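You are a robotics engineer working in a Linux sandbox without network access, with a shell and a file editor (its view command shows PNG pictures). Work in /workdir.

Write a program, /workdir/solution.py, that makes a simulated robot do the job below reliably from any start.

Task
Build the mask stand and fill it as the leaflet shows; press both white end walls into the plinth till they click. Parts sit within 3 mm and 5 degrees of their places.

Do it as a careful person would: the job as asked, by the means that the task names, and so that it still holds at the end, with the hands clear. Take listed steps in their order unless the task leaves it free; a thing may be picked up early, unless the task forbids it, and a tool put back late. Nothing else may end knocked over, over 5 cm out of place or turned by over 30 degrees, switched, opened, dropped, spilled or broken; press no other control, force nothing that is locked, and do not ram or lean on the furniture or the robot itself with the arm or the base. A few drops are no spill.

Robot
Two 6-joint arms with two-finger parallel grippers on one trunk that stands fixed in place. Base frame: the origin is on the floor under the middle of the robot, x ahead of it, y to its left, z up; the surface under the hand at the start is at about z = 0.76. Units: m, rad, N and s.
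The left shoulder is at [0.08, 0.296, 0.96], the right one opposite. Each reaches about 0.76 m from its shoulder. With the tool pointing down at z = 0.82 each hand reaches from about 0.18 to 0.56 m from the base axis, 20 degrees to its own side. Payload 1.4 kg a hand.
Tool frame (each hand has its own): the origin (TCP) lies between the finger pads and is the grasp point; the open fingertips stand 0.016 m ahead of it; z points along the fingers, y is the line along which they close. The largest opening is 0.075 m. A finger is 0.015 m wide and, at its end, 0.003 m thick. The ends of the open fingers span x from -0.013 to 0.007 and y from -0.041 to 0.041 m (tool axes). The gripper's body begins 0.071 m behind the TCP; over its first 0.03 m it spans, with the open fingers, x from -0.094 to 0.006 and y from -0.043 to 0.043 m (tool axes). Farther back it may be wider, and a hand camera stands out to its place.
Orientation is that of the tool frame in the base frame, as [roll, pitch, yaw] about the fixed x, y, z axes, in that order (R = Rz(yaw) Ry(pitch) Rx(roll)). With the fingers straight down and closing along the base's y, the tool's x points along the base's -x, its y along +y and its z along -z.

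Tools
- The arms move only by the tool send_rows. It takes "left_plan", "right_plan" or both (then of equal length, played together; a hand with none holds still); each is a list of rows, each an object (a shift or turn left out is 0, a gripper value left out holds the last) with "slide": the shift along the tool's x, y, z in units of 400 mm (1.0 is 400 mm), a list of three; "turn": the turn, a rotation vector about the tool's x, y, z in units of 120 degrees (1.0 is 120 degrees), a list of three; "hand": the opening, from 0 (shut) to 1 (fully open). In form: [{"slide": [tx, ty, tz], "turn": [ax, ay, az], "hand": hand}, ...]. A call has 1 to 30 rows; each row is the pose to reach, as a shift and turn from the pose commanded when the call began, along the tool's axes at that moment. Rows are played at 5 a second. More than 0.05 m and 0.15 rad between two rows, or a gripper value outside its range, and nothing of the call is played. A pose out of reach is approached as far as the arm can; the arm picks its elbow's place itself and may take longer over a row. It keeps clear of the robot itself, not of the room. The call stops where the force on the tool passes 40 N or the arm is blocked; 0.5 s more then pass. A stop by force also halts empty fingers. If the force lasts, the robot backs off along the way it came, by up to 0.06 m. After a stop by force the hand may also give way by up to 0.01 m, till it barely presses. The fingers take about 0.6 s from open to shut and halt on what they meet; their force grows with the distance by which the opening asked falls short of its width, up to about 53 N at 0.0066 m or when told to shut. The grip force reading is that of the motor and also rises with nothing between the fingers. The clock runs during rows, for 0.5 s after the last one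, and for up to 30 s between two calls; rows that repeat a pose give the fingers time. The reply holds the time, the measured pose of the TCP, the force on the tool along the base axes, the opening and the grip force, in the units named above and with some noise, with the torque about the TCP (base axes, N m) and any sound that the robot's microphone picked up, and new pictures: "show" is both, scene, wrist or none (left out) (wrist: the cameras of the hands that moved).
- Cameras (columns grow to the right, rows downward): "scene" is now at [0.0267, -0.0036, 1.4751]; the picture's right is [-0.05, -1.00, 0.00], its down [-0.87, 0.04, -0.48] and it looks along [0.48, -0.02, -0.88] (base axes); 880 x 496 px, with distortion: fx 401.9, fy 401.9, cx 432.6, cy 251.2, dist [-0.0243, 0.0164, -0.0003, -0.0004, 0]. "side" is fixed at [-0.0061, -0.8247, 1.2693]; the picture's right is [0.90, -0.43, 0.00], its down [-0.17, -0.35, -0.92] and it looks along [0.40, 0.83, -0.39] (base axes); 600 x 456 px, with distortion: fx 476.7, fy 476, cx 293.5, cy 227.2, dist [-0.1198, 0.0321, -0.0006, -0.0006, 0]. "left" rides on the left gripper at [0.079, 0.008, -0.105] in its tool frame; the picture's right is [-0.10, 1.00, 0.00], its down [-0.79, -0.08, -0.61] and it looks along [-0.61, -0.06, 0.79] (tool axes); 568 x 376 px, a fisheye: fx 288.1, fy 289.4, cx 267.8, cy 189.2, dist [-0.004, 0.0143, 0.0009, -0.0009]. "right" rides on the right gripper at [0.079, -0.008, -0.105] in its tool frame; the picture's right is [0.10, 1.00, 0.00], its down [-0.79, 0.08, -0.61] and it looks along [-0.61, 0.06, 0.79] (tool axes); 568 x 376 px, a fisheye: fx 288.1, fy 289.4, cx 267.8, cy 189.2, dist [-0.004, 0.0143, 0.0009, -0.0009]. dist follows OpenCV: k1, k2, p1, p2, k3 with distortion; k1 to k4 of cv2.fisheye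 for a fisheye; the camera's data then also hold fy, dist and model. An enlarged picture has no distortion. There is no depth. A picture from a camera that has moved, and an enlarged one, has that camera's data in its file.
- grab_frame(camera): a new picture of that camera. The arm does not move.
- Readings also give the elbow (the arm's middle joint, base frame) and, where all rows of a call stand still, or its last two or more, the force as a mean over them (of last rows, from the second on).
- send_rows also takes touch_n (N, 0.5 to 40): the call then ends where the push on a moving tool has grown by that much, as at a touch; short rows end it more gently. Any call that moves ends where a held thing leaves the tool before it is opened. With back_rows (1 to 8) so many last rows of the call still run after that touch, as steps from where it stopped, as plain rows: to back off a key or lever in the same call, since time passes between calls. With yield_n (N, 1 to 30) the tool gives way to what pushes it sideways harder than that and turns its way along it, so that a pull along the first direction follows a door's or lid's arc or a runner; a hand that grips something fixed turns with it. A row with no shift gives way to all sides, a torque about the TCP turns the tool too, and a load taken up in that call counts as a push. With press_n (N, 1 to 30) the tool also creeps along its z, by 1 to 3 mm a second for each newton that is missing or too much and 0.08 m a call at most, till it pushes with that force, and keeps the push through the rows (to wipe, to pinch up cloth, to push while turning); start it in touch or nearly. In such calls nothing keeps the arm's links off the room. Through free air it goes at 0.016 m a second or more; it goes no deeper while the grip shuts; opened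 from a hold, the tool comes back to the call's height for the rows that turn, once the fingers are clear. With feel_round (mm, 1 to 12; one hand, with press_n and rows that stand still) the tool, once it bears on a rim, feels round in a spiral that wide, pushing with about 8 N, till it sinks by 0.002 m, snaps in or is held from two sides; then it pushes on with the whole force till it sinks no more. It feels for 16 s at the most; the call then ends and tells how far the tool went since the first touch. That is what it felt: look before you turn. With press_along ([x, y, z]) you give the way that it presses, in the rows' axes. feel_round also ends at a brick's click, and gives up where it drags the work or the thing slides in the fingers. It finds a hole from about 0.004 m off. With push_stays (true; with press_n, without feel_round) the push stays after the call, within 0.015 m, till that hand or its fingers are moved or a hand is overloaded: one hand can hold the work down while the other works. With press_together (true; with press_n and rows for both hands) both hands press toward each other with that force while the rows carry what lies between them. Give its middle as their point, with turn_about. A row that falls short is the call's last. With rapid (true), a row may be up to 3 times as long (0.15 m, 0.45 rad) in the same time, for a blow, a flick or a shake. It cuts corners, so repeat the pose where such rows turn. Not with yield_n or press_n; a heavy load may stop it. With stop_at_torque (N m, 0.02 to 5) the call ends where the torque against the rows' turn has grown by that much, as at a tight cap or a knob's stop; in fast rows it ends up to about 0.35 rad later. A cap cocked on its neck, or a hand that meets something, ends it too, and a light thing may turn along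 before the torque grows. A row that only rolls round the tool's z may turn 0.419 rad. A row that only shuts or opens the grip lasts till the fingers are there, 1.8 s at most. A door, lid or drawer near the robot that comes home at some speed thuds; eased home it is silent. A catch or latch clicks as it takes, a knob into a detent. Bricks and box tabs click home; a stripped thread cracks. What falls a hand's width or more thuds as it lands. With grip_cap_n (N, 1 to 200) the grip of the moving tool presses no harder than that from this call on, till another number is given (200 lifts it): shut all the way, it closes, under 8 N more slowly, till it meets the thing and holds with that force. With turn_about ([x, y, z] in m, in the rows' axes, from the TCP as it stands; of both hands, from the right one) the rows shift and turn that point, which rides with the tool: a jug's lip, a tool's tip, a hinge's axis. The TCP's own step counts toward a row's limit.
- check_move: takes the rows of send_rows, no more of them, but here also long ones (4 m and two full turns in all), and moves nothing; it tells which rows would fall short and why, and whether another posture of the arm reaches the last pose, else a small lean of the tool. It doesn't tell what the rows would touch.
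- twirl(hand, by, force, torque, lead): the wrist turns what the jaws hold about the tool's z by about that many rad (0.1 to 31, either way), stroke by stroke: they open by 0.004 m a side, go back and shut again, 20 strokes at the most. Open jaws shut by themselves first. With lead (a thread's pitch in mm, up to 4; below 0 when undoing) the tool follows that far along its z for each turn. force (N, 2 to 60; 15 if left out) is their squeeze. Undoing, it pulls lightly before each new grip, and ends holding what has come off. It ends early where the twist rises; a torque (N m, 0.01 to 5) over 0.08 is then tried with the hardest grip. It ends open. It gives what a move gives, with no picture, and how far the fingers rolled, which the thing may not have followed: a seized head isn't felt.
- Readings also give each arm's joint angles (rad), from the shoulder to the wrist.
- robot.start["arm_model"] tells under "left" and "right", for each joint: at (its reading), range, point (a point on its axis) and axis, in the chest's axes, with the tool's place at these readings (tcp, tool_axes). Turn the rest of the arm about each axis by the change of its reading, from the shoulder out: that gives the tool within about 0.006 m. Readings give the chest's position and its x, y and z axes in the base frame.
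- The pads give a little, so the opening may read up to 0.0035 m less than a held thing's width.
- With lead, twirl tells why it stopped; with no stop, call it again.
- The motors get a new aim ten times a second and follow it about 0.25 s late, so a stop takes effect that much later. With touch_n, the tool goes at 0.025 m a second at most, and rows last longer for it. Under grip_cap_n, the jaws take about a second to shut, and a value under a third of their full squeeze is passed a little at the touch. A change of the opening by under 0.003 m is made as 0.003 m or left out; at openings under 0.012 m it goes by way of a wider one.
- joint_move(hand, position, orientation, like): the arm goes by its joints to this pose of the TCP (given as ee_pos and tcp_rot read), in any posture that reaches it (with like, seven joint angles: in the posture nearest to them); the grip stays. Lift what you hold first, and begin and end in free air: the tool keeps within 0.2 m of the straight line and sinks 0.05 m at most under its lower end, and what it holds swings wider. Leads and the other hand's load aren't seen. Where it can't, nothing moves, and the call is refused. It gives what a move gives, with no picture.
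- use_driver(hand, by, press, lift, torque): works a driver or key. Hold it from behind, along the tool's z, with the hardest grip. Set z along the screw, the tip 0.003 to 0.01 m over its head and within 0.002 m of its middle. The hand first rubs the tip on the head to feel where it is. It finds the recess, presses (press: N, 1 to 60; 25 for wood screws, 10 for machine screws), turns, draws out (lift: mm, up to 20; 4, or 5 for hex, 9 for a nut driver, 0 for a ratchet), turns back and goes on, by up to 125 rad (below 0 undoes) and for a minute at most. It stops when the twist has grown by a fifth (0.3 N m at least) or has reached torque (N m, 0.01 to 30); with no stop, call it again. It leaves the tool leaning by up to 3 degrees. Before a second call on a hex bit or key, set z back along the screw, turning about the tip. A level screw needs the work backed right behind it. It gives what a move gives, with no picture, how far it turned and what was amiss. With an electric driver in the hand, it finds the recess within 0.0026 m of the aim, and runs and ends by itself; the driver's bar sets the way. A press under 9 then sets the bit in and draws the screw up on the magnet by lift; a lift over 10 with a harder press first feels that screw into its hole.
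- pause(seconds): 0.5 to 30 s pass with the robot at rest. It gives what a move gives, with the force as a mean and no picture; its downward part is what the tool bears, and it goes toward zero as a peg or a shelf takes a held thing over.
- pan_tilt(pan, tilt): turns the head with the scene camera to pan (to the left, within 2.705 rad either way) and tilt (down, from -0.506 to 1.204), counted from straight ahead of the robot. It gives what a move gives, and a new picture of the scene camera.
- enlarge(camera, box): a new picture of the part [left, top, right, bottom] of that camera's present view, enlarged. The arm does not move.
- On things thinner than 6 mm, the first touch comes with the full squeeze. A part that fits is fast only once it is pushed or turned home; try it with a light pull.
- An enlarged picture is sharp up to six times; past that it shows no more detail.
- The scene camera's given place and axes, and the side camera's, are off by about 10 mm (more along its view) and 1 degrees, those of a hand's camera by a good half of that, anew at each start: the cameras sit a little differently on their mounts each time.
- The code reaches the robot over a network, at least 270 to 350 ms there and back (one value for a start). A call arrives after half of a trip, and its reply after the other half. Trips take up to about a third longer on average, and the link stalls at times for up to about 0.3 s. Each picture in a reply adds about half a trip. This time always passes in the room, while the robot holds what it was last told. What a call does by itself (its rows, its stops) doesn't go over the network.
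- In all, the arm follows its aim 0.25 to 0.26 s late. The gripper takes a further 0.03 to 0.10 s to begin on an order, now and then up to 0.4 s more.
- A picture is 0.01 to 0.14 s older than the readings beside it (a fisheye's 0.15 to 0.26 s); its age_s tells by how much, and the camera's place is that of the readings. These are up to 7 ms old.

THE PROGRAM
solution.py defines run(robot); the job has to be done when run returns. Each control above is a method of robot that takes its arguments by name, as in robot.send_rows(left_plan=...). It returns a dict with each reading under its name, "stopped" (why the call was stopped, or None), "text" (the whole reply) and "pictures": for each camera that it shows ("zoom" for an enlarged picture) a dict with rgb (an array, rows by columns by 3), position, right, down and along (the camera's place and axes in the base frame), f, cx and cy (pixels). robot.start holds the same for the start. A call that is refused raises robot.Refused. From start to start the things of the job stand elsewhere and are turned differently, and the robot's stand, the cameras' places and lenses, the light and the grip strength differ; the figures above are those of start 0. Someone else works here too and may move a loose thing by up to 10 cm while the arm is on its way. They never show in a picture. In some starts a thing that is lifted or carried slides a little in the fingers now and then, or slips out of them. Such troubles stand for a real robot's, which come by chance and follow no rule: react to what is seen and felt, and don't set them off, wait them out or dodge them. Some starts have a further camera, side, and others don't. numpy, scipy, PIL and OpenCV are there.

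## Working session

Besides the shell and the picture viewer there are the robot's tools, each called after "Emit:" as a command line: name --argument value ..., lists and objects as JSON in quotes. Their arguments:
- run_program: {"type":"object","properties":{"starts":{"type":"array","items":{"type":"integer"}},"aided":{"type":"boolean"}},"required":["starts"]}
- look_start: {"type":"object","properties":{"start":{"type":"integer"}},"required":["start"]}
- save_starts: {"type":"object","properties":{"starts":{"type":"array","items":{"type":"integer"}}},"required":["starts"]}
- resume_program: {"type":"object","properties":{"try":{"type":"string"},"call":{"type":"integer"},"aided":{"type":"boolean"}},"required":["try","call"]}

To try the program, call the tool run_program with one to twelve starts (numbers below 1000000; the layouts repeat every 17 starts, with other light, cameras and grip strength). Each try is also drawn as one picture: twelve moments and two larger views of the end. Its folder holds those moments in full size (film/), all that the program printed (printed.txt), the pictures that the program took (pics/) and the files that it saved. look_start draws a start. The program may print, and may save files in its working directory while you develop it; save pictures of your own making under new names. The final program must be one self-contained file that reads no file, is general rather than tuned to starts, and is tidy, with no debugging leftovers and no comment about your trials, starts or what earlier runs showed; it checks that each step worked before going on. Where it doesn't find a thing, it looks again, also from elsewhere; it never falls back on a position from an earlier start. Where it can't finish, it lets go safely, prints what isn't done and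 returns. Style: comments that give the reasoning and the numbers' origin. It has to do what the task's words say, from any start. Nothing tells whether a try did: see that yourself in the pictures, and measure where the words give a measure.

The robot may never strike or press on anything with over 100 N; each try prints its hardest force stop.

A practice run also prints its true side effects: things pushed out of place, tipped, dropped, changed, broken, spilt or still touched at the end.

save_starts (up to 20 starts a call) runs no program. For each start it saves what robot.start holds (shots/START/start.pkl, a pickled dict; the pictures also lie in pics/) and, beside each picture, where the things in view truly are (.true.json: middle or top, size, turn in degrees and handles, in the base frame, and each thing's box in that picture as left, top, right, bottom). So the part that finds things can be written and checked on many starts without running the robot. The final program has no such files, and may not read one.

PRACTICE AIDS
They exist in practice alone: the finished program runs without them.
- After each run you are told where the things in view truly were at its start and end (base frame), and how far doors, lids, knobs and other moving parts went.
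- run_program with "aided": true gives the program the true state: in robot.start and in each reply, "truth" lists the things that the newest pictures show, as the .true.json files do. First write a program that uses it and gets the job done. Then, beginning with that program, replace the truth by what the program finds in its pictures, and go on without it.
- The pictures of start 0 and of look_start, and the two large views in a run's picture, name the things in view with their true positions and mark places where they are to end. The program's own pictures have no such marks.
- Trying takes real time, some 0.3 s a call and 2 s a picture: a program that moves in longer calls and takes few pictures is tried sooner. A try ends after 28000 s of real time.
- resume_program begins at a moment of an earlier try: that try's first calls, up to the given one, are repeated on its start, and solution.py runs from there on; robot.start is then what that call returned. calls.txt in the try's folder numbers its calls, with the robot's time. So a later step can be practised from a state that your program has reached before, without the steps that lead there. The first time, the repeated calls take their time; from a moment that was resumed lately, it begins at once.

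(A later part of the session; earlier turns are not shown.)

```bash
cd /workdir; cat src/80_grips.py src/35_parts.py src/50_clearance.py
```

```text
# ------------------------------------------------------------------- grips

REACH_MARGIN = 0.09  # rad; the sag and the tremor need about half of it
# A finger seen from the side, in millimetres along the tool's x and z.
FINGER_SIDE = np.vstack([np.linspace(a, b, 20) for a, b in pairwise(
    [(7, 0, -12), (7, 0, 16), (-4, 0, 16), (-13, 0, 7), (-20, 0, -12)])]) * MM

# Ways to hold a part: the hand's poses in the part's frame and what each of
# them costs, the part's width between the fingers, and the most play that
# these can have on either side.
Grips = namedtuple("Grips", "holds costs width play")


def face_grips(shape, edges, depths, pitch, slants):
    """Grips on a part's two faces over some of its edges (0 is the top, 180
    the foot), so many millimetres deep and apart. The hand may slant within
    the part's plane."""
    holds, costs = [], []
    for edge in edges:
        frame = at(*shape.middle) @ spin(X, edge * DEG)
        _, long, high = abs(frame[:3, :3]) @ shape.size / 2 / MM
        end = (round(long) - 15) // pitch * pitch
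        for y, depth, slant, side in product(range(-end, end + 1, pitch), depths,
                                             slants, (-90, 90)):
            if depth < 2 * high - 20:
                holds.append(frame @ at(0, y * MM, (high - depth) * MM)
                             @ spin(X, slant * DEG) @ spin(Z, side * DEG) @ DOWN)
                costs.append((slant / 45) ** 2 + (y / 60) ** 2 + ((depth - 18) / 25) ** 2)
    holds, costs = np.array(holds), np.array(costs)
    hand = Boxes.riding(holds, np.vstack([HAND_BODY, HAND_CAMERA]))
    clear = hand.clearance(Boxes.riding(at(), shape.bounds), 0.01) > 5 * MM
    return Grips(holds[clear], costs[clear], shape.size[0], 0.012)


def flat_grips(part):
    """Pinches on the edges of a part that lies flat, with the fingertips 1 mm
    above its underside: across its height, or with one finger in a notch."""
    shape, thick = part.shape, part.shape.size[0]
    down = -np.sign(part.T[2, 0]) * X
    # Each pinch: its spots (y, z in mm), its axis, width and play, and the way
    # along z to the floor of its notch, which the finger stops 2 mm short of.
    pinches = [([(y, shape.middle[2] / MM) for y in range(-75, 76, 15)],
                Z, shape.size[2], 0.008, 0)]
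    if shape is RAIL:
        pinches.append(([(-111.8, 9), (111.8, 9)], Y, 12.4 * MM, 5 * MM, 1))
    if shape is WALL:
        pinches.append(([(-31.3, 122), (31.3, 122)], Y, 49.4 * MM, 4 * MM, -1))
    for spots, axis, width, play, inward in pinches:
        holds, costs = [], []
        for (y, z), side, slant in product(spots, (-1, 1), range(-60, 61, 10)):
            R = np.c_[np.cross(side * axis, down), side * axis, down] @ turn(Y * slant * DEG)
            finger = FINGER_SIDE @ R.T
            depths = finger @ down
            touching = finger[depths > depths.max() - thick]
            aside = (inward * (touching[:, 2] * inward).max() * Z if inward
                     else touching[:, 1].mean() * Y)
            holds.append(pose(R, np.array([0, y, z]) * MM - aside
                              + down * (thick / 2 - MM - depths.max())))
            # A thin part swings in the fingers unless it is held near its middle.
            costs.append((slant / 45) ** 2 + abs(y) * MM / (5 * thick))
        if width < Arm.WIDEST:
            yield Grips(np.array(holds), np.array(costs), width,
                        min(play, (Arm.WIDEST - width) / 2))


def awkwardness(arm, hands, opening, obstacles, least_gap=1.5 * MM, margin=REACH_MARGIN):
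    """A cost for each pose of the hand, which grows as it nears the arm's
    limits or an obstacle, and is infinite where it comes too near."""
    spare = arm.spare(hands)
    cost = np.full(len(hands), np.inf)
    can = np.flatnonzero(spare > margin)
    for some in np.array_split(can, len(can) // 200 + 1):
        if len(some):
            room = arm.boxes(hands[some], opening).clearance(obstacles, 0.02) / MM
            tight = np.where(room > 1, 4 / np.maximum(room, 1), 5 - room)
            cost[some] = np.where(room * MM > least_gap, 0.07 / spare[some] + tight, np.inf)
    return cost


def roomiest_opening(hand, width, obstacles, play=0.012):
    """The opening at which the fingers keep farthest both from the part
    between them and from all round it. (Under 12 mm they open wider first.)"""
    plays = np.minimum(np.array([4, 6, 8, 10, 12]) * MM, play)
    openings = np.clip(width + 2 * plays, 0.014, Arm.WIDEST)
    rooms = [Boxes.riding(hand, finger_boxes(opening)).clearance(obstacles)[0]
             for opening in openings]
    return openings[np.argmax(np.minimum(plays, rooms))]


def way_out(arm, hand, opening, obstacles, far):
    """A pose from which the fingers can come in straight, and to which they
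    can leave: back along the tool, straight up, or something in between. At
    the end of the arm's reach, a shorter way has to do."""
    for share in (1, 0.7, 0.45):
        ends = [shifted(hand, share * far * unit(up * Z - (1 - up) * hand[:3, 2]))
                for up in (0, 0.35, 0.7, 1)]
        costs = [awkwardness(arm, np.array(line(hand, end, 0.01, 1)), opening,
                             obstacles, -1, 0.04).sum() for end in ends]
        if min(costs) < np.inf:
            break
    return ends[np.argmin(costs)]


def leaning(holds, degrees):
    """The same grips with the hand leaning across the part's plane."""
    closings = spin(Y, degrees * DEG) @ holds
    closings[..., :3, 3] = holds[..., :3, 3]
    return closings


class Plan:
    """What it costs either hand to take a part, to pass it on and to place
    it. Where one hand takes it well and the other places it well, or where
    it has to be taken by its edges, it goes from hand to hand."""

    HANDOVER = 2.0  # about what a grip at a slant of 60 degrees costs

    def __init__(self, bench, part, failures=0):
        self.bench, self.part, self.failures = bench, part, failures
        self.obstacles = {arm: bench.obstacles(arm, [part], parked=True) for arm in bench.arms}
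        # Where the hand doesn't fit between the walls, a panel may be let go a
        # little early: it is deep in its grooves by then, and slides home.
        self.places = list(product([part.place] + [part.place @ HALF_TURN] * part.either_way,
                                   (0, 0.015, 0.03) if part in bench.panels else (0,)))
        self.fine = face_grips(part.shape, [0], (-1, 4, 12, 22, 35), 15, range(-70, 71, 10))
        self.coarse = face_grips(part.shape, [0], (12, 22, 35), 30, range(-60, 61, 20))
        self.between = face_grips(part.shape, (0, 90, 180, 270), [22], 30, range(-40, 41, 20))

    def summed(self, arm, stops, **limits):
        """Half the awkwardness of each grip over some stops of the hand."""
        costs = np.zeros(len(stops[0][0]))
        for hands, opening in stops:
            can = np.isfinite(costs)
            if can.any():
                costs[can] += awkwardness(arm, hands[can], opening,
                                          self.obstacles[arm], **limits) / 2
        return costs

    def placing(self, arm, holds, **limits):
        """The cost of each grip for each way that the part may be placed."""
        part = self.part
        return np.array([drop / 0.025 + self.summed(arm, [
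            (at(z=z) @ self.bench.plinth.T @ place @ holds, part.shape.size[0] + 0.006)
            for z in (drop, part.entry / 2, part.entry + 0.02)], **limits)
            for place, drop in self.places])

    def taking(self, arm, grips, lean=0, lift=0.0):
        hands = at(z=lift) @ self.part.T @ leaning(grips.holds, lean)
        # Inside the stand the fingers have little room to open.
        play = min(grips.play, 0.004 if self.bench.on_plinth(self.part) else 0.008)
        costs = self.summed(arm, [(hands, grips.width + 2 * play),
                                  (at(z=0.025) @ hands, grips.width)],
                            least_gap=-MM if lift else 1.5 * MM)
        if lean:
            # The more the hand leans, the deeper the far finger has to get hold.
            room = self.part.shape.high[1:] - abs(grips.holds[:, 1:3, 3])
            costs[(room < np.array([25, 0.85 * abs(lean)]) * MM).any(1)] = np.inf
        # After failures, chance has a say, so that the same grip isn't tried for ever.
        return costs + (lean / 15) ** 2 + self.bench.rng.random(len(hands)) * self.failures / 2

    @cached_property
    def finishing(self):
        return {arm: self.fine.costs + self.placing(arm, self.fine.holds).min(0)
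                for arm in self.bench.arms}

    def passing(self, hold, width, options):
        """The cost of going on by each of the other hand's options (grips and
        their costs), next to a hand that holds the part so."""
        holds, costs = options
        there = Boxes.riding(hold, hand_boxes(width + 0.016))
        room = np.minimum(*(Boxes.riding(holds @ at(z=-back), hand_boxes(
            self.fine.width + 0.024)).clearance(there) for back in (0, 0.05)))
        return self.HANDOVER + costs + np.where(room > 0.015, 0.01 / room.clip(0.015), np.inf)

    @cached_property
    def options(self):
        """For each arm, grips in which it may be handed the part, and the cost
        from there on: first those to hand it back from, then those to place it."""
        last, options = {}, {}
        for arm, costs in self.finishing.items():
            best = np.argsort(costs)[:120]
            last[arm] = self.fine.holds[best], costs[best]
        for arm, (holds, costs) in last.items():
            back = [self.passing(hold, self.fine.width, last[self.bench.other(arm)]).min()
                    for hold in self.between.holds] + self.between.costs / 2
            options[arm] = np.vstack([self.between.holds, holds]), np.r_[back, costs]
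        return options

    def first_grip(self):
        """The arm that is to take the part, the set of grips, the one to use
        and the lean of the hand as it closes. A bundle is free to rock, and
        swings into line with a leaning hand."""
        part, bench = self.part, self.bench
        stands = part.T[2, 2] > 0.7
        leans = (0, -12, 12, -24, 24, -36, 36) if part in bench.bundles else (0,)
        least, choice = np.inf, None
        for arm, lean in product(bench.arms if stands else [], leans[:3]):
            costs = self.finishing[arm] + self.taking(arm, self.fine, lean)
            if costs.min() < least:
                least, choice = costs.min(), (arm, self.fine, self.fine.holds[costs.argmin()], lean)
        for grips, arm, lean in product([self.coarse] if stands else flat_grips(part),
                                        bench.arms if least > self.HANDOVER + 1 else [], leans):
            # The floor has to be touched, so clearance is judged a bit above.
            costs = self.taking(arm, grips, lean, 0 if stands else 0.006)
            costs += grips.costs * (0.2 if stands else 0.5)
            for k in np.argsort(costs):
                if costs[k] + self.HANDOVER + 1 >= least:
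                    break
                cost = costs[k] + self.passing(grips.holds[k], grips.width,
                                               self.options[bench.other(arm)]).min()
                if cost < least:
                    least, choice = cost, (arm, grips, grips.holds[k], lean)
        print("plan", part.name, "%.1f" % least)
        if not choice:
            raise Trouble(f"no hand can take the {part.name} to its place")
        return choice

    def meeting(self, giver):
        """The other hand's grip, and a pose of the part in the free space over
        the board at which both arms have reach to spare and keep apart; or None."""
        bench, part, taker = self.bench, self.part, self.bench.other(giver)
        holds = self.options[taker][0]
        costs = self.passing(giver.grip, giver.width, self.options[taker])
        poses = np.tile(np.eye(4), (30000, 1, 1))
        poses[:, :3, :3] = Rotation.random(len(poses), random_state=bench.rng).as_matrix()
        poses[:, :3, 3] = bench.rng.uniform((0.3, -0.15, 0.98), (0.5, 0.15, 1.1), (len(poses), 3))
        poses = poses @ at(*-part.shape.middle)
        for k in np.argsort(costs)[:min(12, np.isfinite(costs).sum())]:
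            hands = [(arm, poses @ grip @ at(z=-back)) for back in (0, 0.065)
                     for arm, grip in ((giver, giver.grip), (taker, holds[k]))]
            spare = np.min([arm.spare(T) for arm, T in hands], 0)
            # Hands that point down keep the board in their cameras' view.
            ease = np.where(spare > 0.2, 0.3 / spare.clip(0.2), np.inf) + sum(
                T[:, 2, 2] for _, T in hands[:2])
            for n in np.argsort(ease)[:min(400, np.isfinite(ease).sum())]:
                boxes = [arm.boxes(T[n], 0.05) for arm, T in hands]
                boxes.append(Boxes.riding(poses[n], part.shape.bounds))
                if (Boxes.join(boxes).clearance(self.obstacles[giver])[0] > 0.03
                        and taker.gap_to([T[n] for _, T in hands[1::2]],
                                         giver, hands[0][1][n], 0.05) > 0.012):
                    return holds[k], poses[n]
        return None


def bundle_shape(long, high):
    """A bundle has a 32 mm paper band round its middle, and a white hem
    along the top 7.5 % of its faces."""
    prints = []
    for side in (-1, 1):
        prints.append([(-13, 16 * side, high), (13, 16 * side, high), Z])
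        for x in (-16, 16):
            prints += [[(x, 16 * side, 4), (x, 16 * side, high - 4), X * x / 16],
                       [(x, 18 * side, 0.925 * high), (x, (long / 2 - 4) * side, 0.925 * high),
                        X * x / 16]]
    return Shape([block(32, long, 0, high)], radius=2, prints=prints)


# The parts, measured by fitting these models to close-ups. Each stands on its
# origin, with its thickness along x and its length along y.
SLOT_Y, SLOT_FLOOR, PLINTH_TOP = 98, 8, 22
GROOVE_X = 47
PLINTH = Shape([block(128, 232, 0, PLINTH_TOP)],
               [block(113, 15, SLOT_FLOOR, PLINTH_TOP, y=y)
                for y in (-SLOT_Y, SLOT_Y)])
WALL = Shape([block(14, 112, 0, 130)],
             [block(4, 5.2, 14, 130, x, y)
              for x in (-5, 5) for y in (-GROOVE_X, 0, GROOVE_X)]
             + [block(14, 13.2, 120, 130)])
RAIL = Shape([block(12, 236, 0, 44)],
             [block(12, 15.2, 0, 11, y=y) for y in (-SLOT_Y, SLOT_Y)])
PANELS = {colour: Shape([block(4, 189, 0, high)])
          for colour, high in (("blue", 70), ("orange", 58), ("green", 46))}
BUNDLES = {"blue": bundle_shape(175, 92), "yellow": bundle_shape(150, 85)}
# The parts board has its origin in the middle of its top. Its wooden blocks
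# are the panels' rack and the holders for the walls and the rail.
BOARD_THICK = 10.5
BOARD = Shape([block(310, 680, -BOARD_THICK, 0)])
BLOCKS = Shape(
    [(x0, x1, y - 8, y + 8, 0, 16) for y in (175, 300)
     for x0, x1 in ((-134, -117.5), (-112.5, -62.5), (-57.5, -7.5), (-2.5, 14))]
    + [(-75, -45, y0, y1, 0, 16) for y0, y1 in ((-182.5, -166.5), (-267.5, -197.5))]
    + [block(14, 16, 0, 16, x, y) for x in (88.5, 115.5) for y in (-160, -260)],
    radius=1)
TABLE_Z, TABLE_EDGE = 0.76, 0.15
BOARD_Z = TABLE_Z + BOARD_THICK * MM
# The outline of the fully open fingers, as the hand's own camera shows it.
FINGERS = Wire([[(x, side * (37.5 + y), z) for x, y, z in points]
                for side in (-1, 1) for points in (
                    ((7, 1.8, 15.2), (7, 6.4, -11.3), (6, 19, -41)),
                    ((6.1, -0.7, 16.2), (-3.8, -0.9, 15.8), (-13, -0.6, 6.8)))])
# The leaflet leans back by 27 degrees on an easel; its origin is at its foot.
LEAFLET = Shape([(0, 3, -210, 210, 0, 297)])
LEAFLET_LEAN = 27 * DEG


# -------------------------------------------------------------- clearance

def corners_of(boxes):
    return np.array(boxes, float).reshape(-1, 3, 2).transpose(0, 2, 1) * MM


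# The hand in its tool frame (mm), taken from pictures of it: the carriage and
# the motor, and the camera with its strut.
HAND_BODY = corners_of([(-94, 6, -45, 45, -92, -71), (-76, -12, -32, 32, -195, -92)])
HAND_CAMERA = corners_of([(-12, 75, -11, 11, -129, -116), (68, 104, -22, 22, -132, -97)])
# The table; and the robot's mast, trunk, crossbeam and arm bases, as far as
# its own guard keeps the hands away from them.
FIXTURES = corners_of([(TABLE_EDGE / MM, 1500, -1500, 1500, 700, TABLE_Z / MM),
                       (-60, 90, -70, 70, 0, 1600), (-60, 120, -130, 130, 0, 1000),
                       (-60, 100, -300, 300, 0, 900),
                       (0, 125, 265, 335, 0, 1000), (0, 125, -335, -265, 0, 1000)])


def finger_boxes(opening):
    """The two wedge-shaped fingers, in steps."""
    half = opening / 2 / MM
    steps = ((8, 16, -9, 3.5), (0, 8, -14, 5), (-12, 0, -20, 7), (-26, -12, -28, 13),
             (-41, -26, -42, 20), (-56, -41, -65, 25), (-71, -56, -90, 28))
    return corners_of([(x0, 7, *sorted((s * half, s * (half + thick))), z0, z1)
                       for s in (-1, 1) for z0, z1, x0, thick in steps])


def hand_boxes(opening):
    return np.vstack([finger_boxes(opening), HAND_BODY, HAND_CAMERA])


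class Boxes:
    """Oriented boxes: for each of several moments, the same set of them."""

    def __init__(self, middles, axes, halves):
        self.middles, self.axes = middles, axes
        self.halves = np.broadcast_to(halves, middles.shape)

    @classmethod
    def riding(cls, poses, corners):
        """Boxes (low and high corner) that ride with each of the poses."""
        T = np.asarray(poses).reshape(-1, 4, 4)
        corners = np.asarray(corners).reshape(-1, 2, 3)
        middles = corners.mean(1) @ T[:, :3, :3].transpose(0, 2, 1)
        axes = np.repeat(T[:, None, :3, :3], len(corners), 1)
        return cls(middles + T[:, None, :3, 3], axes,
                   (corners[:, 1] - corners[:, 0]) / 2)

    @classmethod
    def join(cls, sets):
        return cls(*(np.concatenate([getattr(s, name) for s in sets], 1)
                     for name in ("middles", "axes", "halves")))

    def clearance(self, fixed, enough=0.04):
        """For each moment, the least gap to a fixed set of boxes, by the
        separating-axis test. Gaps over `enough` aren't told apart."""
        least = np.full(len(self.middles), enough)
        between = fixed.middles[0] - self.middles[:, :, None]
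        local = np.einsum("nabi,bij->nabj", between, fixed.axes[0])
        rough = (np.linalg.norm(np.maximum(abs(local) - fixed.halves[0], 0), axis=3)
                 - np.linalg.norm(self.halves, axis=2)[..., None])
        n, a, b = np.nonzero(rough < enough)
        A = self.axes[n, a].transpose(0, 2, 1)
        B = fixed.axes[0, b].transpose(0, 2, 1)
        crossed = np.cross(A[:, :, None], B[:, None]).reshape(-1, 9, 3)
        ways = unit(np.concatenate([A, B, crossed], 1))
        gaps = abs(ways @ between[n, a, b, :, None])
        for axes, halves in ((A, self.halves[n, a]), (B, fixed.halves[0, b])):
            gaps -= abs(ways @ axes.transpose(0, 2, 1)) @ halves[..., None]
        gaps[np.linalg.norm(ways, axis=2) < 0.5] = -1
        np.minimum.at(least, n, gaps.max((1, 2), initial=-1))
        return least

    def crossed(self, points, eye):
        """As crossed_boxes, for the boxes of the first moment."""
        local = np.einsum("bpi,bij->bpj", np.vstack([eye, points])
                          - self.middles[0, :, None], self.axes[0])
        ends = np.stack([-self.halves[0], self.halves[0]], 1)
        return crossed_boxes(ends, local[:, 1:], local[:, :1])
```

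```bash
cd /workdir; cat src/60_arm.py src/70_bench.py
```

```text
# ---------------------------------------------------------------- the arms

class Trouble(Exception):
    """A step did not work out."""


class Listener:
    """The robot's controls, with a count of the sounds in their replies."""

    def __init__(self, robot):
        self.controls, self.start, self.heard = robot, robot.start, Counter()

    def call(self, control, **arguments):
        try:
            reply = getattr(self.controls, control)(**arguments)
        except self.controls.Refused as refusal:
            raise Trouble(f"{control} was refused ({refusal})") from refusal
        for sounds in re.findall(r"heard: (.*)", reply["text"]):
            self.heard.update(re.findall(r"[a-z]+", sounds))
        return reply

    @property
    def latched(self):
        """How many catches hold: each takes with a snap and springs with a pop."""
        return self.heard["snap"] - self.heard["pop"]


class Calibration:
    """Where the hand truly is, given its readings.

    The readings err by millimetres and degrees. The hand's camera shows the
    true pose; a shift of the base, offsets of the joints and a shift of the
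    tool are fitted to all that it has shown.
    """

    SPREAD = np.r_[np.array([12, 12, 3]) * MM, np.array([0.3, 0.3, 1]) * DEG,
                   np.array([1, 1, 1, 2, 2, 3]) * DEG,
                   np.ones(3) * 2 * MM, np.ones(3) * 1.5 * DEG]
    NOISE = np.r_[np.ones(3) * 1.5 * MM, np.ones(3) * 0.35 * DEG]

    def __init__(self, chain):
        self.chain = chain
        self.held, self.pull = np.diag(self.SPREAD ** -2), np.zeros(18)
        self.base, self.offsets, self.tool = np.eye(4), np.zeros(6), np.eye(4)

    def hands(self, q):
        return self.base @ self.chain.forward(q + self.offsets) @ self.tool

    def solve(self, hands):
        """As Chain.solve, for true poses of the hand."""
        q, links = self.chain.solve(inverse(self.base) @ hands
                                    @ inverse(self.tool))
        return q - self.offsets, apply(self.base, links)

    def slopes(self, q):
        T = self.chain.forward(q)[0]
        base = np.eye(6)
        base[:3, 3:] = np.cross(T[:3, 3], np.eye(3))
        return np.c_[base, self.chain.jacobian(q), np.kron(np.eye(2), T[:3, :3])]

    def learn(self, q, hand):
        A = self.slopes(q) / self.NOISE[:, None]
        known = np.linalg.solve(self.held, self.pull)
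        miss = gap(self.hands(q)[0], hand) / self.NOISE
        self.held += A.T @ A
        self.pull += A.T @ (miss + A @ known)
        base, self.offsets, tool = np.linalg.solve(self.held, self.pull).reshape(3, 6)
        self.base, self.tool = nudged(np.eye(4), base), nudged(np.eye(4), tool)

    def doubt(self, q):
        """How many millimetres and degrees the estimate may be off."""
        A = self.slopes(q)
        spread = np.sqrt(np.diag(A @ np.linalg.solve(self.held, A.T))
                         + self.NOISE ** 2)
        return spread[:3].max() / MM, spread[3:].max() / DEG


class Arm:
    """One arm, moved by true poses of its hand."""

    # Friction lets each joint rest this far (rad) either side of its aim. A
    # tremor of twice that, fading out, leaves the tool within half a
    # millimetre. Shoulder and elbow swing against each other to keep it small.
    TREMOR = np.array([4.5, 12, -10.5, 13, 9, 8]) * 1e-3
    FADE = np.linspace(2.4, 0.8, 10)
    STIFFNESS = np.array([80.0, 80, 80, 10, 10, 10])  # N m per rad
    WIDEST = 75 * MM

    def __init__(self, robot, side):
        self.robot, self.side = robot, side
        start = robot.start
        chest = pose(np.array(start["chest axes"]).T, start["chest position"])
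        self.chain = Chain(start["arm_model"][side], chest)
        self.calibration = Calibration(self.chain)
        self.note(start)
        self.given_mount = inverse(self.read) @ camera_pose(start["pictures"][side])
        self.mount, self.mount_match = self.given_mount, 0.0
        self.camera = Body(side + " camera")
        self.order = self.read      # the pose last commanded
        self.adrift = True          # ... which is only a guess at times
        self.sag = np.zeros(6)      # aim less reading of the joints, at rest
        self.leftover = np.zeros(6)  # what the calibration misses just here
        self.load = self.grip = None  # the held part, and the hand in its frame
        self.width = 0.0            # of the part, between the fingers
        self.play_room = 0.0        # how far each finger may open from it

    def note(self, reply):
        self.reply = reply
        angles = Rotation.from_euler("xyz", reply[self.side + "_tcp_rot"])
        self.read = pose(angles.as_matrix(), reply[self.side + "_ee_pos"])
        self.q = self.chain.solve(self.read)[0][0]
        self.opening = reply[self.side + "_gripper_width"]

    @property
    def hand(self):
        return nudged(self.calibration.hands(self.q)[0], self.leftover)

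    def holds(self):
        """Whether the fingers stand as far apart as the load is wide there.
        The pads give by up to 3.5 mm."""
        return max(self.width - 5 * MM, 0.4 * MM) < self.opening < self.width + 4 * MM

    def saw_hand_at(self, hand):
        self.calibration.learn(self.q, hand)
        self.leftover = gap(self.calibration.hands(self.q)[0], hand)

    def joints(self, hands):
        return self.calibration.solve(
            np.array([nudged(T, -self.leftover) for T in hands]))[0]

    def spare(self, hands):
        return self.chain.spare(self.calibration.solve(np.asarray(hands))[0])

    def bend(self, force, point):
        """How far each joint, and with them a point that rides with the hand,
        yields to a force on that point. To push with a force, the joints'
        aims have to lead by just as much."""
        J = self.chain.jacobian(self.q)
        J = J[:3] + np.cross(J[3:].T, point - self.hand[:3, 3]).T
        turns = force @ J / self.STIFFNESS
        return turns, turns @ J.T

    def boxes(self, hands, opening, as_read=False):
        """The arm from the middle of its upper link on, at each pose of the
        hand: where it truly is, or else where its readings put it."""
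        hands = np.reshape(hands, (-1, 4, 4))
        q, links = self.calibration.solve(hands)
        if as_read:
            hands = self.chain.forward(q)
            links = self.chain.solve(hands)[1]
        elbow, wrist, cross = links.transpose(1, 0, 2)
        hinge = unit(np.cross(Z, cross - self.chain.points[0]))
        # The wrist's link runs 0.0735 m down and 0.04 m back to the crossing;
        # the sideways hinge's motor sticks out 0.1 m ahead of that.
        outward = rotated(unit(wrist - cross), hinge,
                          np.array(90 * DEG + np.arctan2(0.04, 0.0735)))
        links = (((self.chain.shoulder + elbow) / 2, elbow, 0.04),
                 (elbow, wrist, 0.036), (wrist, cross, 0.04),
                 (cross, cross + 0.07 * outward, 0.034))
        sets = [Boxes.riding(hands, hand_boxes(opening))]
        for start, end, half in links:
            along = unit(end - start)
            axes = np.stack([along, hinge, np.cross(along, hinge)], 2)
            halves = np.full(start.shape, half)
            halves[:, 0] = np.linalg.norm(end - start, axis=1) / 2 + 0.8 * half
            sets.append(Boxes((start + end)[:, None] / 2, axes[:, None],
                              halves[:, None]))
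        return Boxes.join(sets)

    def gap_to(self, hands, other, there, opening):
        """The least gap to the other arm with its hand there. The robot's own
        guard goes by the readings, and stops the arms where these boxes
        overlap by about 10 mm; so that gap counts too."""
        return min(self.boxes(hands, opening, as_read).clearance(
            other.boxes(there, opening, as_read)).min() + 0.01 * as_read
            for as_read in (False, True))

    def play(self, aims, opening=None, **options):
        """Send rows of joint aims."""
        low, high = self.chain.limits.T
        orders = []
        for T in self.chain.forward(np.clip(aims, low + 0.004, high - 0.004)):
            orders += line(([self.order] + orders)[-1], T, 0.048, 0.145)
        for first in range(0, len(orders), 30):
            rows = []
            for T in orders[first:first + 30]:
                step = inverse(self.order) @ T
                rows.append({"slide": (step[:3, 3] / 0.4).tolist(),
                             "turn": (turn_vector(step) / (120 * DEG)).tolist()})
                if opening is not None:
                    rows[-1]["hand"] = float(np.clip(opening / self.WIDEST, 0, 1))
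            self.note(self.robot.call("send_rows", **{self.side + "_plan": rows}, **options))
            self.order = T
            if self.load:
                self.load.T = self.hand @ inverse(self.grip)
            if self.reply["stopped"] or "out of reach" in self.reply["text"]:
                self.order, self.adrift = self.read, True
                raise Trouble(f"the {self.side} arm was stopped: "
                              f"{self.reply['stopped'] or 'out of reach'}")

    def regain(self):
        """Make the commanded pose known again, by an order in the base frame.
        That is refused next to the other arm; the guess has to do there."""
        q = np.clip(self.q + self.sag, *(self.chain.limits + [0.02, -0.02]).T)
        self.order = self.chain.forward(q)[0]
        angles = Rotation.from_matrix(self.order[:3, :3]).as_euler("xyz")
        with suppress(Trouble):
            self.note(self.robot.call(
                "joint_move", hand=self.side, position=self.order[:3, 3].tolist(),
                orientation=angles.tolist(), like=np.insert(q, 2, 0).tolist()))
            self.adrift = False

    def follow(self, q, tremor=0.0, free=True, **options):
        """Go through joint angles, trembling on the way if asked, and settle
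        at the last. If that is in free air, the sag is noted."""
        sizes = np.r_[np.full(len(q), tremor), self.FADE, 0]
        sizes *= (-1) ** np.arange(len(sizes))[::-1]
        q = np.vstack([q] + [q[-1]] * (len(self.FADE) + 1))
        self.play(q + self.sag + np.outer(sizes, self.TREMOR), **options)
        if free:
            self.sag += 0.45 * np.clip(q[-1] - self.q, -0.02, 0.02)

    def creep(self, q, start=None):
        """Go through joint angles with no tremor, which would shake what the
        hand touches. Instead, each moving joint's aim leads by its friction.
        A hand that is pushing starts from its aim, not from where it is."""
        way = np.vstack([self.q if start is None else start, q, q[-1], q[-1]])
        lead = np.clip((way[3:] - way[:-3]) / 0.004, -1, 1) * abs(self.TREMOR)
        self.play(np.vstack([q + lead, q[-1] + lead[-1]]) + self.sag)

    def glide(self, goal, pace=0.012, **options):
        """Move the hand along a straight line, so many metres to a row."""
        hands = line(self.hand, goal, pace, pace * 4)
        if self.spare(hands).min() < -0.01:
            raise Trouble(f"the {self.side} arm can't reach that far")
        self.follow(self.joints(hands), **options)

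    def set_opening(self, opening, **options):
        aim = self.chain.solve(self.order)[0]
        self.play(np.repeat(aim, 3, 0), opening, **options)


# --------------------------------------------------------------- the bench

class Part(Body):
    """A thing on the table. A part of the stand has a place in the plinth's
    frame, and may go in either way round. It clears the stand at `entry`
    above that place, and meets its close fit at `mouth` (millimetres)."""

    click_force = None  # what it took to click a wall home
    origin = None       # where it was taken from
    drop = 0.0          # how far above its place it is to be let go

    def __init__(self, name, shape, place=None, entry=0, either_way=False, mouth=None):
        super().__init__(name, shape)
        self.place, self.either_way = place, either_way
        self.entry, self.mouth = entry * MM, (mouth or entry) * MM

    @property
    def corners(self):
        ends = np.array(np.meshgrid(*self.shape.bounds.T)).reshape(3, -1).T
        return apply(self.T, ends)


def upright(T, z):
    """The pose stood up straight at a height, facing the same way."""
    return at(*T[:2, 3], z) @ spin(Z, heading(T[:3, 1]) - 90 * DEG)


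class Bench:
    """What is known of the things on the table, and the means to look."""

    HAND_BOX = [120, 0, 420, 200]  # the fingers and all that lies ahead of them
    WIDE_BOX = [70, 0, 470, 265]

    def __init__(self, robot):
        self.robot = Listener(robot)
        self.arms = self.left, self.right = [Arm(self.robot, side)
                                             for side in ("left", "right")]
        self.rng = np.random.default_rng(0)
        self.lens = robot.start["pictures"]["scene"]
        self.head = Body("scene camera", T=camera_pose(self.lens))
        self.board, self.blocks = Part("board", BOARD), Part("blocks", BLOCKS)
        self.leaflet = Part("leaflet", LEAFLET)
        self.leaflet.landmark = False  # its model is rough, and it may get nudged
        self.plinth = Part("plinth", PLINTH)
        self.blocks.carrier, self.blocks.local = self.board, at()
        top = PLINTH_TOP * MM
        self.walls = [Part(f"{side} wall", WALL,
                           at(0, y * MM, SLOT_FLOOR * MM) @ spin(Z, 90 * DEG), 14, True)
                      for side, y in (("left", SLOT_Y), ("right", -SLOT_Y))]
        # The middle grooves begin at the floor of the rail's notch.
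        self.panels = [Part(f"{colour} panel", PANELS[colour], at(x * MM, 0, top), 116,
                            mouth=116 if x else 106)
                       for colour, x in (("blue", GROOVE_X), ("orange", 0),
                                         ("green", -GROOVE_X))]
        self.bundles = [Part(f"{colour} bundle", BUNDLES[colour], at(x * MM, 0, top),
                             entry, True)
                        for colour, x, entry in (("yellow", -GROOVE_X / 2, 62),
                                                 ("blue", GROOVE_X / 2, 116))]
        self.rail = Part("header rail", RAIL, at(z=117 * MM), 21, True, 11)
        self.steps = self.walls, self.panels, self.bundles, [self.rail]
        self.parts = sum(self.steps, [])
        self.pops = 0  # how many had been heard when the walls were last pressed

    @property
    def things(self):
        every = [self.board, self.blocks, self.plinth, self.leaflet] + self.parts
        return [thing for thing in every if thing.T is not None]

    def other(self, arm):
        return self.left if arm is self.right else self.right

    def holder(self, part):
        return next((arm for arm in self.arms if arm.load is part), None)

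    def on_plinth(self, part):
        """Whether a part's middle is over the plinth."""
        middle = apply(inverse(self.plinth.T) @ part.T, part.shape.middle)
        return (abs(middle[:2]) < PLINTH.high[:2]).all()

    def obstacles(self, arm, but=(), parked=False):
        """All that an arm has to keep clear of; the other arm as well, unless
        that is going to be parked."""
        sets = [Boxes.riding(thing.T, thing.shape.hull) for thing in self.things
                if thing is not arm.load and thing not in but]
        sets.append(Boxes.riding(at(), FIXTURES))
        # Whatever is piled up beside the board is taken to be 160 mm high on
        # its left and 40 mm on its right.
        if self.board.T is not None:
            sets.append(Boxes.riding(self.board.T, corners_of(
                [(-250, 500, 430, 900, -10, 150), (100, 500, -900, -370, -10, 20)])))
        other = self.other(arm)
        if not parked:
            sets.append(other.boxes(other.hand, other.opening))
        return Boxes.join(sets)

    def travel(self, arm, goal, opening=None):
        """Take the hand to a pose by a clear way."""
        if arm.adrift:
            arm.regain()
        arm.leftover = np.zeros(6)
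        route = Route(arm, self.other(arm), goal, self.obstacles(arm),
                      max(arm.opening, opening or 0))
        arm.follow(route.rows(0.03 if arm.load else 0.045), opening=opening)

    def park(self, arm):
        """Put the arm out of the way and out of the scene camera's view."""
        side = 1 if arm is self.left else -1
        height, tilt = (1.1, 35) if arm.load else (1.03, 15)
        home = (at(0.27, side * 0.47, height) @ spin(Z, side * 35 * DEG)
                @ spin(Y, -tilt * DEG) @ DOWN)
        if apart(arm.hand, home)[0] > 0.05:
            self.travel(arm, home)

    def park_both(self):
        """An arm that the other one hems in gets a second turn."""
        with suppress(Trouble):
            self.park(self.left)
        self.park(self.right)
        self.park(self.left)

    def hand_view(self, arm, box=HAND_BOX):
        reply = self.robot.call("enlarge", camera=arm.side, box=box)
        arm.camera.T = arm.hand @ arm.mount
        view = View(reply["pictures"]["zoom"], arm.camera)
        other = self.other(arm)
        view.blockers = Boxes.join([
            Boxes.riding(arm.hand, np.vstack([finger_boxes(arm.opening), HAND_BODY])),
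            other.boxes(other.hand, other.opening)])
        return view

    def head_view(self, points=None, margin=12):
        """The scene camera's picture, enlarged to fit some points if given."""
        lens = self.lens
        size = np.array(lens["rgb"].shape[1::-1])
        middle = half = size / 2
        if points is not None:
            local = apply(inverse(self.head.T), points)
            rays = local[:, :2] / local[:, 2:]
            rays *= 1 + lens["dist"][0] * np.sum(rays ** 2, 1, keepdims=True)
            pixels = lens["f"] * rays + [lens["cx"], lens["cy"]]
            span = np.ptp(pixels, axis=0) + 2 * margin
            half = size * np.clip(max(span / size), 1 / 6, 1) / 2
            middle = np.clip((pixels.max(0) + pixels.min(0)) / 2, half, size - half)
        box = np.r_[middle - half, middle + half].round().astype(int).tolist()
        reply = self.robot.call("enlarge", camera="scene", box=box)
        view = View(reply["pictures"]["zoom"], self.head)
        view.blockers = Boxes.join([a.boxes(a.hand, a.opening) for a in self.arms])
        return view

    def board_view(self):
        """The board with a rim round it, a wide one on the far side."""
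        return self.head_view(apply(self.board.T, [
            (x, y, z) for x, z in ((-0.19, 0), (0.3, 0.1)) for y in (-0.38, 0.38)]))

    def stand_view(self, part):
        return self.head_view(np.vstack([part.corners, self.plinth.corners]))

    def aim_head(self, view, doubt):
        """Fit the scene camera, which may be off by 10 mm and a degree, and
        with it all known things; these stay on the level they rest on."""
        free = [t for t in self.things if not t.carrier]
        for doubt, tries in ((doubt, 200), (0.2, 30)):
            priors = [self.prior(thing, 7 * doubt) for thing in free]
            fit = Fit([view], self.things, self.things, free + [self.head],
                      priors + [Prior(self.head, self.head.T, 10 * doubt, doubt)], tries)
        return fit

    def calibrate_mount(self, arm, view):
        """Find where the camera sits on the hand, from the open fingers. It
        may be 15 mm off its given place, and 25 mm along its view. The best
        find so far is kept; a true one matches over 80 % of the outline."""
        view.camera, view.blockers = Body("camera"), None
        camera, fingers = view.camera, Body("fingers", FINGERS, np.eye(4))
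        for offset in product((-9, 0, 9), (-9, 0, 9), range(-21, 22, 7)):
            camera.T = arm.given_mount @ at(*np.array(offset) * MM)
            Fit([view], [fingers], [], [camera], [Prior(camera, camera.T, 3, 0.6)], 30)
            share = Fit([view], [fingers], [], [camera],
                        [Prior(camera, arm.given_mount, (6, 6, 10), 0.6)], 0).support()[1]
            if share > arm.mount_match:
                arm.mount_match, arm.mount = share, camera.T
        return arm.mount_match > 0.8

    def locate_hand(self, arm, view):
        """Fit the hand's camera to the things whose poses are known."""
        known = [thing for thing in self.things if thing is not arm.load]
        guess, best = arm.camera.T, (-1, 0, None)
        mm, deg = arm.calibration.doubt(arm.q)
        for attempt, widen in enumerate((1.3, 3, 2, 2)):
            arm.camera.T = guess if attempt < 2 else best[2]
            Fit([view], known, self.things, [arm.camera],
                [Prior(arm.camera, arm.camera.T, widen * mm, widen * deg)],
                200 if attempt or deg > 1 else 40)
            fit = Fit([view], known, self.things, [arm.camera],
                      [Prior(arm.camera, arm.camera.T, 2, 0.5)], 16)
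            count, share = fit.support()
            if share > best[0] + 0.03 * attempt:
                best = share, count, arm.camera.T
            # True fits find three quarters of their edges or more.
            if best[0] > 0.72 or count < 80:
                break
        share, count, arm.camera.T = best
        return share > 0.4 and count > 80

    def prior(self, thing, loose=1):
        """Where a thing should be now, given where it was last seen."""
        T, slide = thing.T, 2 * loose
        if thing.carrier is self.plinth:
            return Prior(thing, thing.local, 1, 0.7, anchor=self.plinth)
        if thing in (self.plinth, self.board):
            return Prior(thing, upright(T, BOARD_Z), (slide, slide, 0.1), (0.03, 0.03, 1))
        for floor in (BOARD_Z, TABLE_Z, BOARD_Z + PLINTH_TOP * MM):
            if T[2, 2] > 0.997 and abs(T[2, 3] - floor) < 4 * MM:
                return Prior(thing, upright(T, floor), (slide, slide, 0.3), (0.2, 0.8, 1))
        corners = thing.corners
        low = corners[corners[:, 2] < corners[:, 2].min() + 3 * MM].mean(0)
        for floor in (BOARD_Z, TABLE_Z):
            if abs(low[2] - floor) < 4 * MM:
                return Prior(thing, at(z=floor - low[2]) @ T, (slide, slide, 0.5), 1.5,
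                             about=inverse(T) @ at(*low))
        return Prior(thing, T, slide, 1.5)

    def load_prior(self, arm, loose, slide):
        """The pads fix a held part's plane; within that plane it can slide."""
        across = abs(arm.grip[:3, 1]) > 0.7
        return Prior(arm.load, inverse(arm.camera.T) @ arm.load.T,
                     np.where(across, 0.7 * loose, slide),
                     np.where(across, slide, 0.5 * loose), arm.camera, at(*arm.grip[:3, 3]))

    def follow_load(self, arm, views, loose):
        """Look for the held part ever further from where it was in the
        fingers. A farther find has to match clearly better."""
        held = arm.camera.T @ inverse(arm.grip @ arm.mount)
        best = -1, held
        for slide in (2, 5, 10, 10):
            arm.load.T = held if slide < 10 else best[1]
            share = Fit(views, [arm.load], self.things, [arm.load],
                        [self.load_prior(arm, loose, slide)], 15 * slide).support()[1]
            if share > best[0] + 0.05:
                best = share, arm.load.T
        arm.load.T = best[1]

    def look(self, arm, focus=(), overhead=None, loose=1):
        """Look with the hand's camera, and with the scene camera at the
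        points given; update the hand, its load and the things in focus."""
        views = [self.hand_view(arm)]
        if not self.locate_hand(arm, views[0]):
            arm.camera.T = arm.hand @ arm.mount
        free = [arm.camera] + list(focus)
        priors = [Prior(arm.camera, arm.camera.T, 2, 0.5)]
        priors += [self.prior(thing) for thing in focus]
        if overhead is not None:
            views.append(self.head_view(overhead))
            free.append(self.head)
            priors.append(Prior(self.head, self.head.T, 0.5, 0.05))
        if arm.load:
            self.follow_load(arm, views, loose)
            free.append(arm.load)
            priors.append(self.load_prior(arm, 1, 2))
        fit = Fit(views, self.things, self.things, free, priors)
        arm.saw_hand_at(arm.camera.T @ inverse(arm.mount))
        if arm.load:
            arm.grip = inverse(arm.load.T) @ arm.hand
        return fit
```

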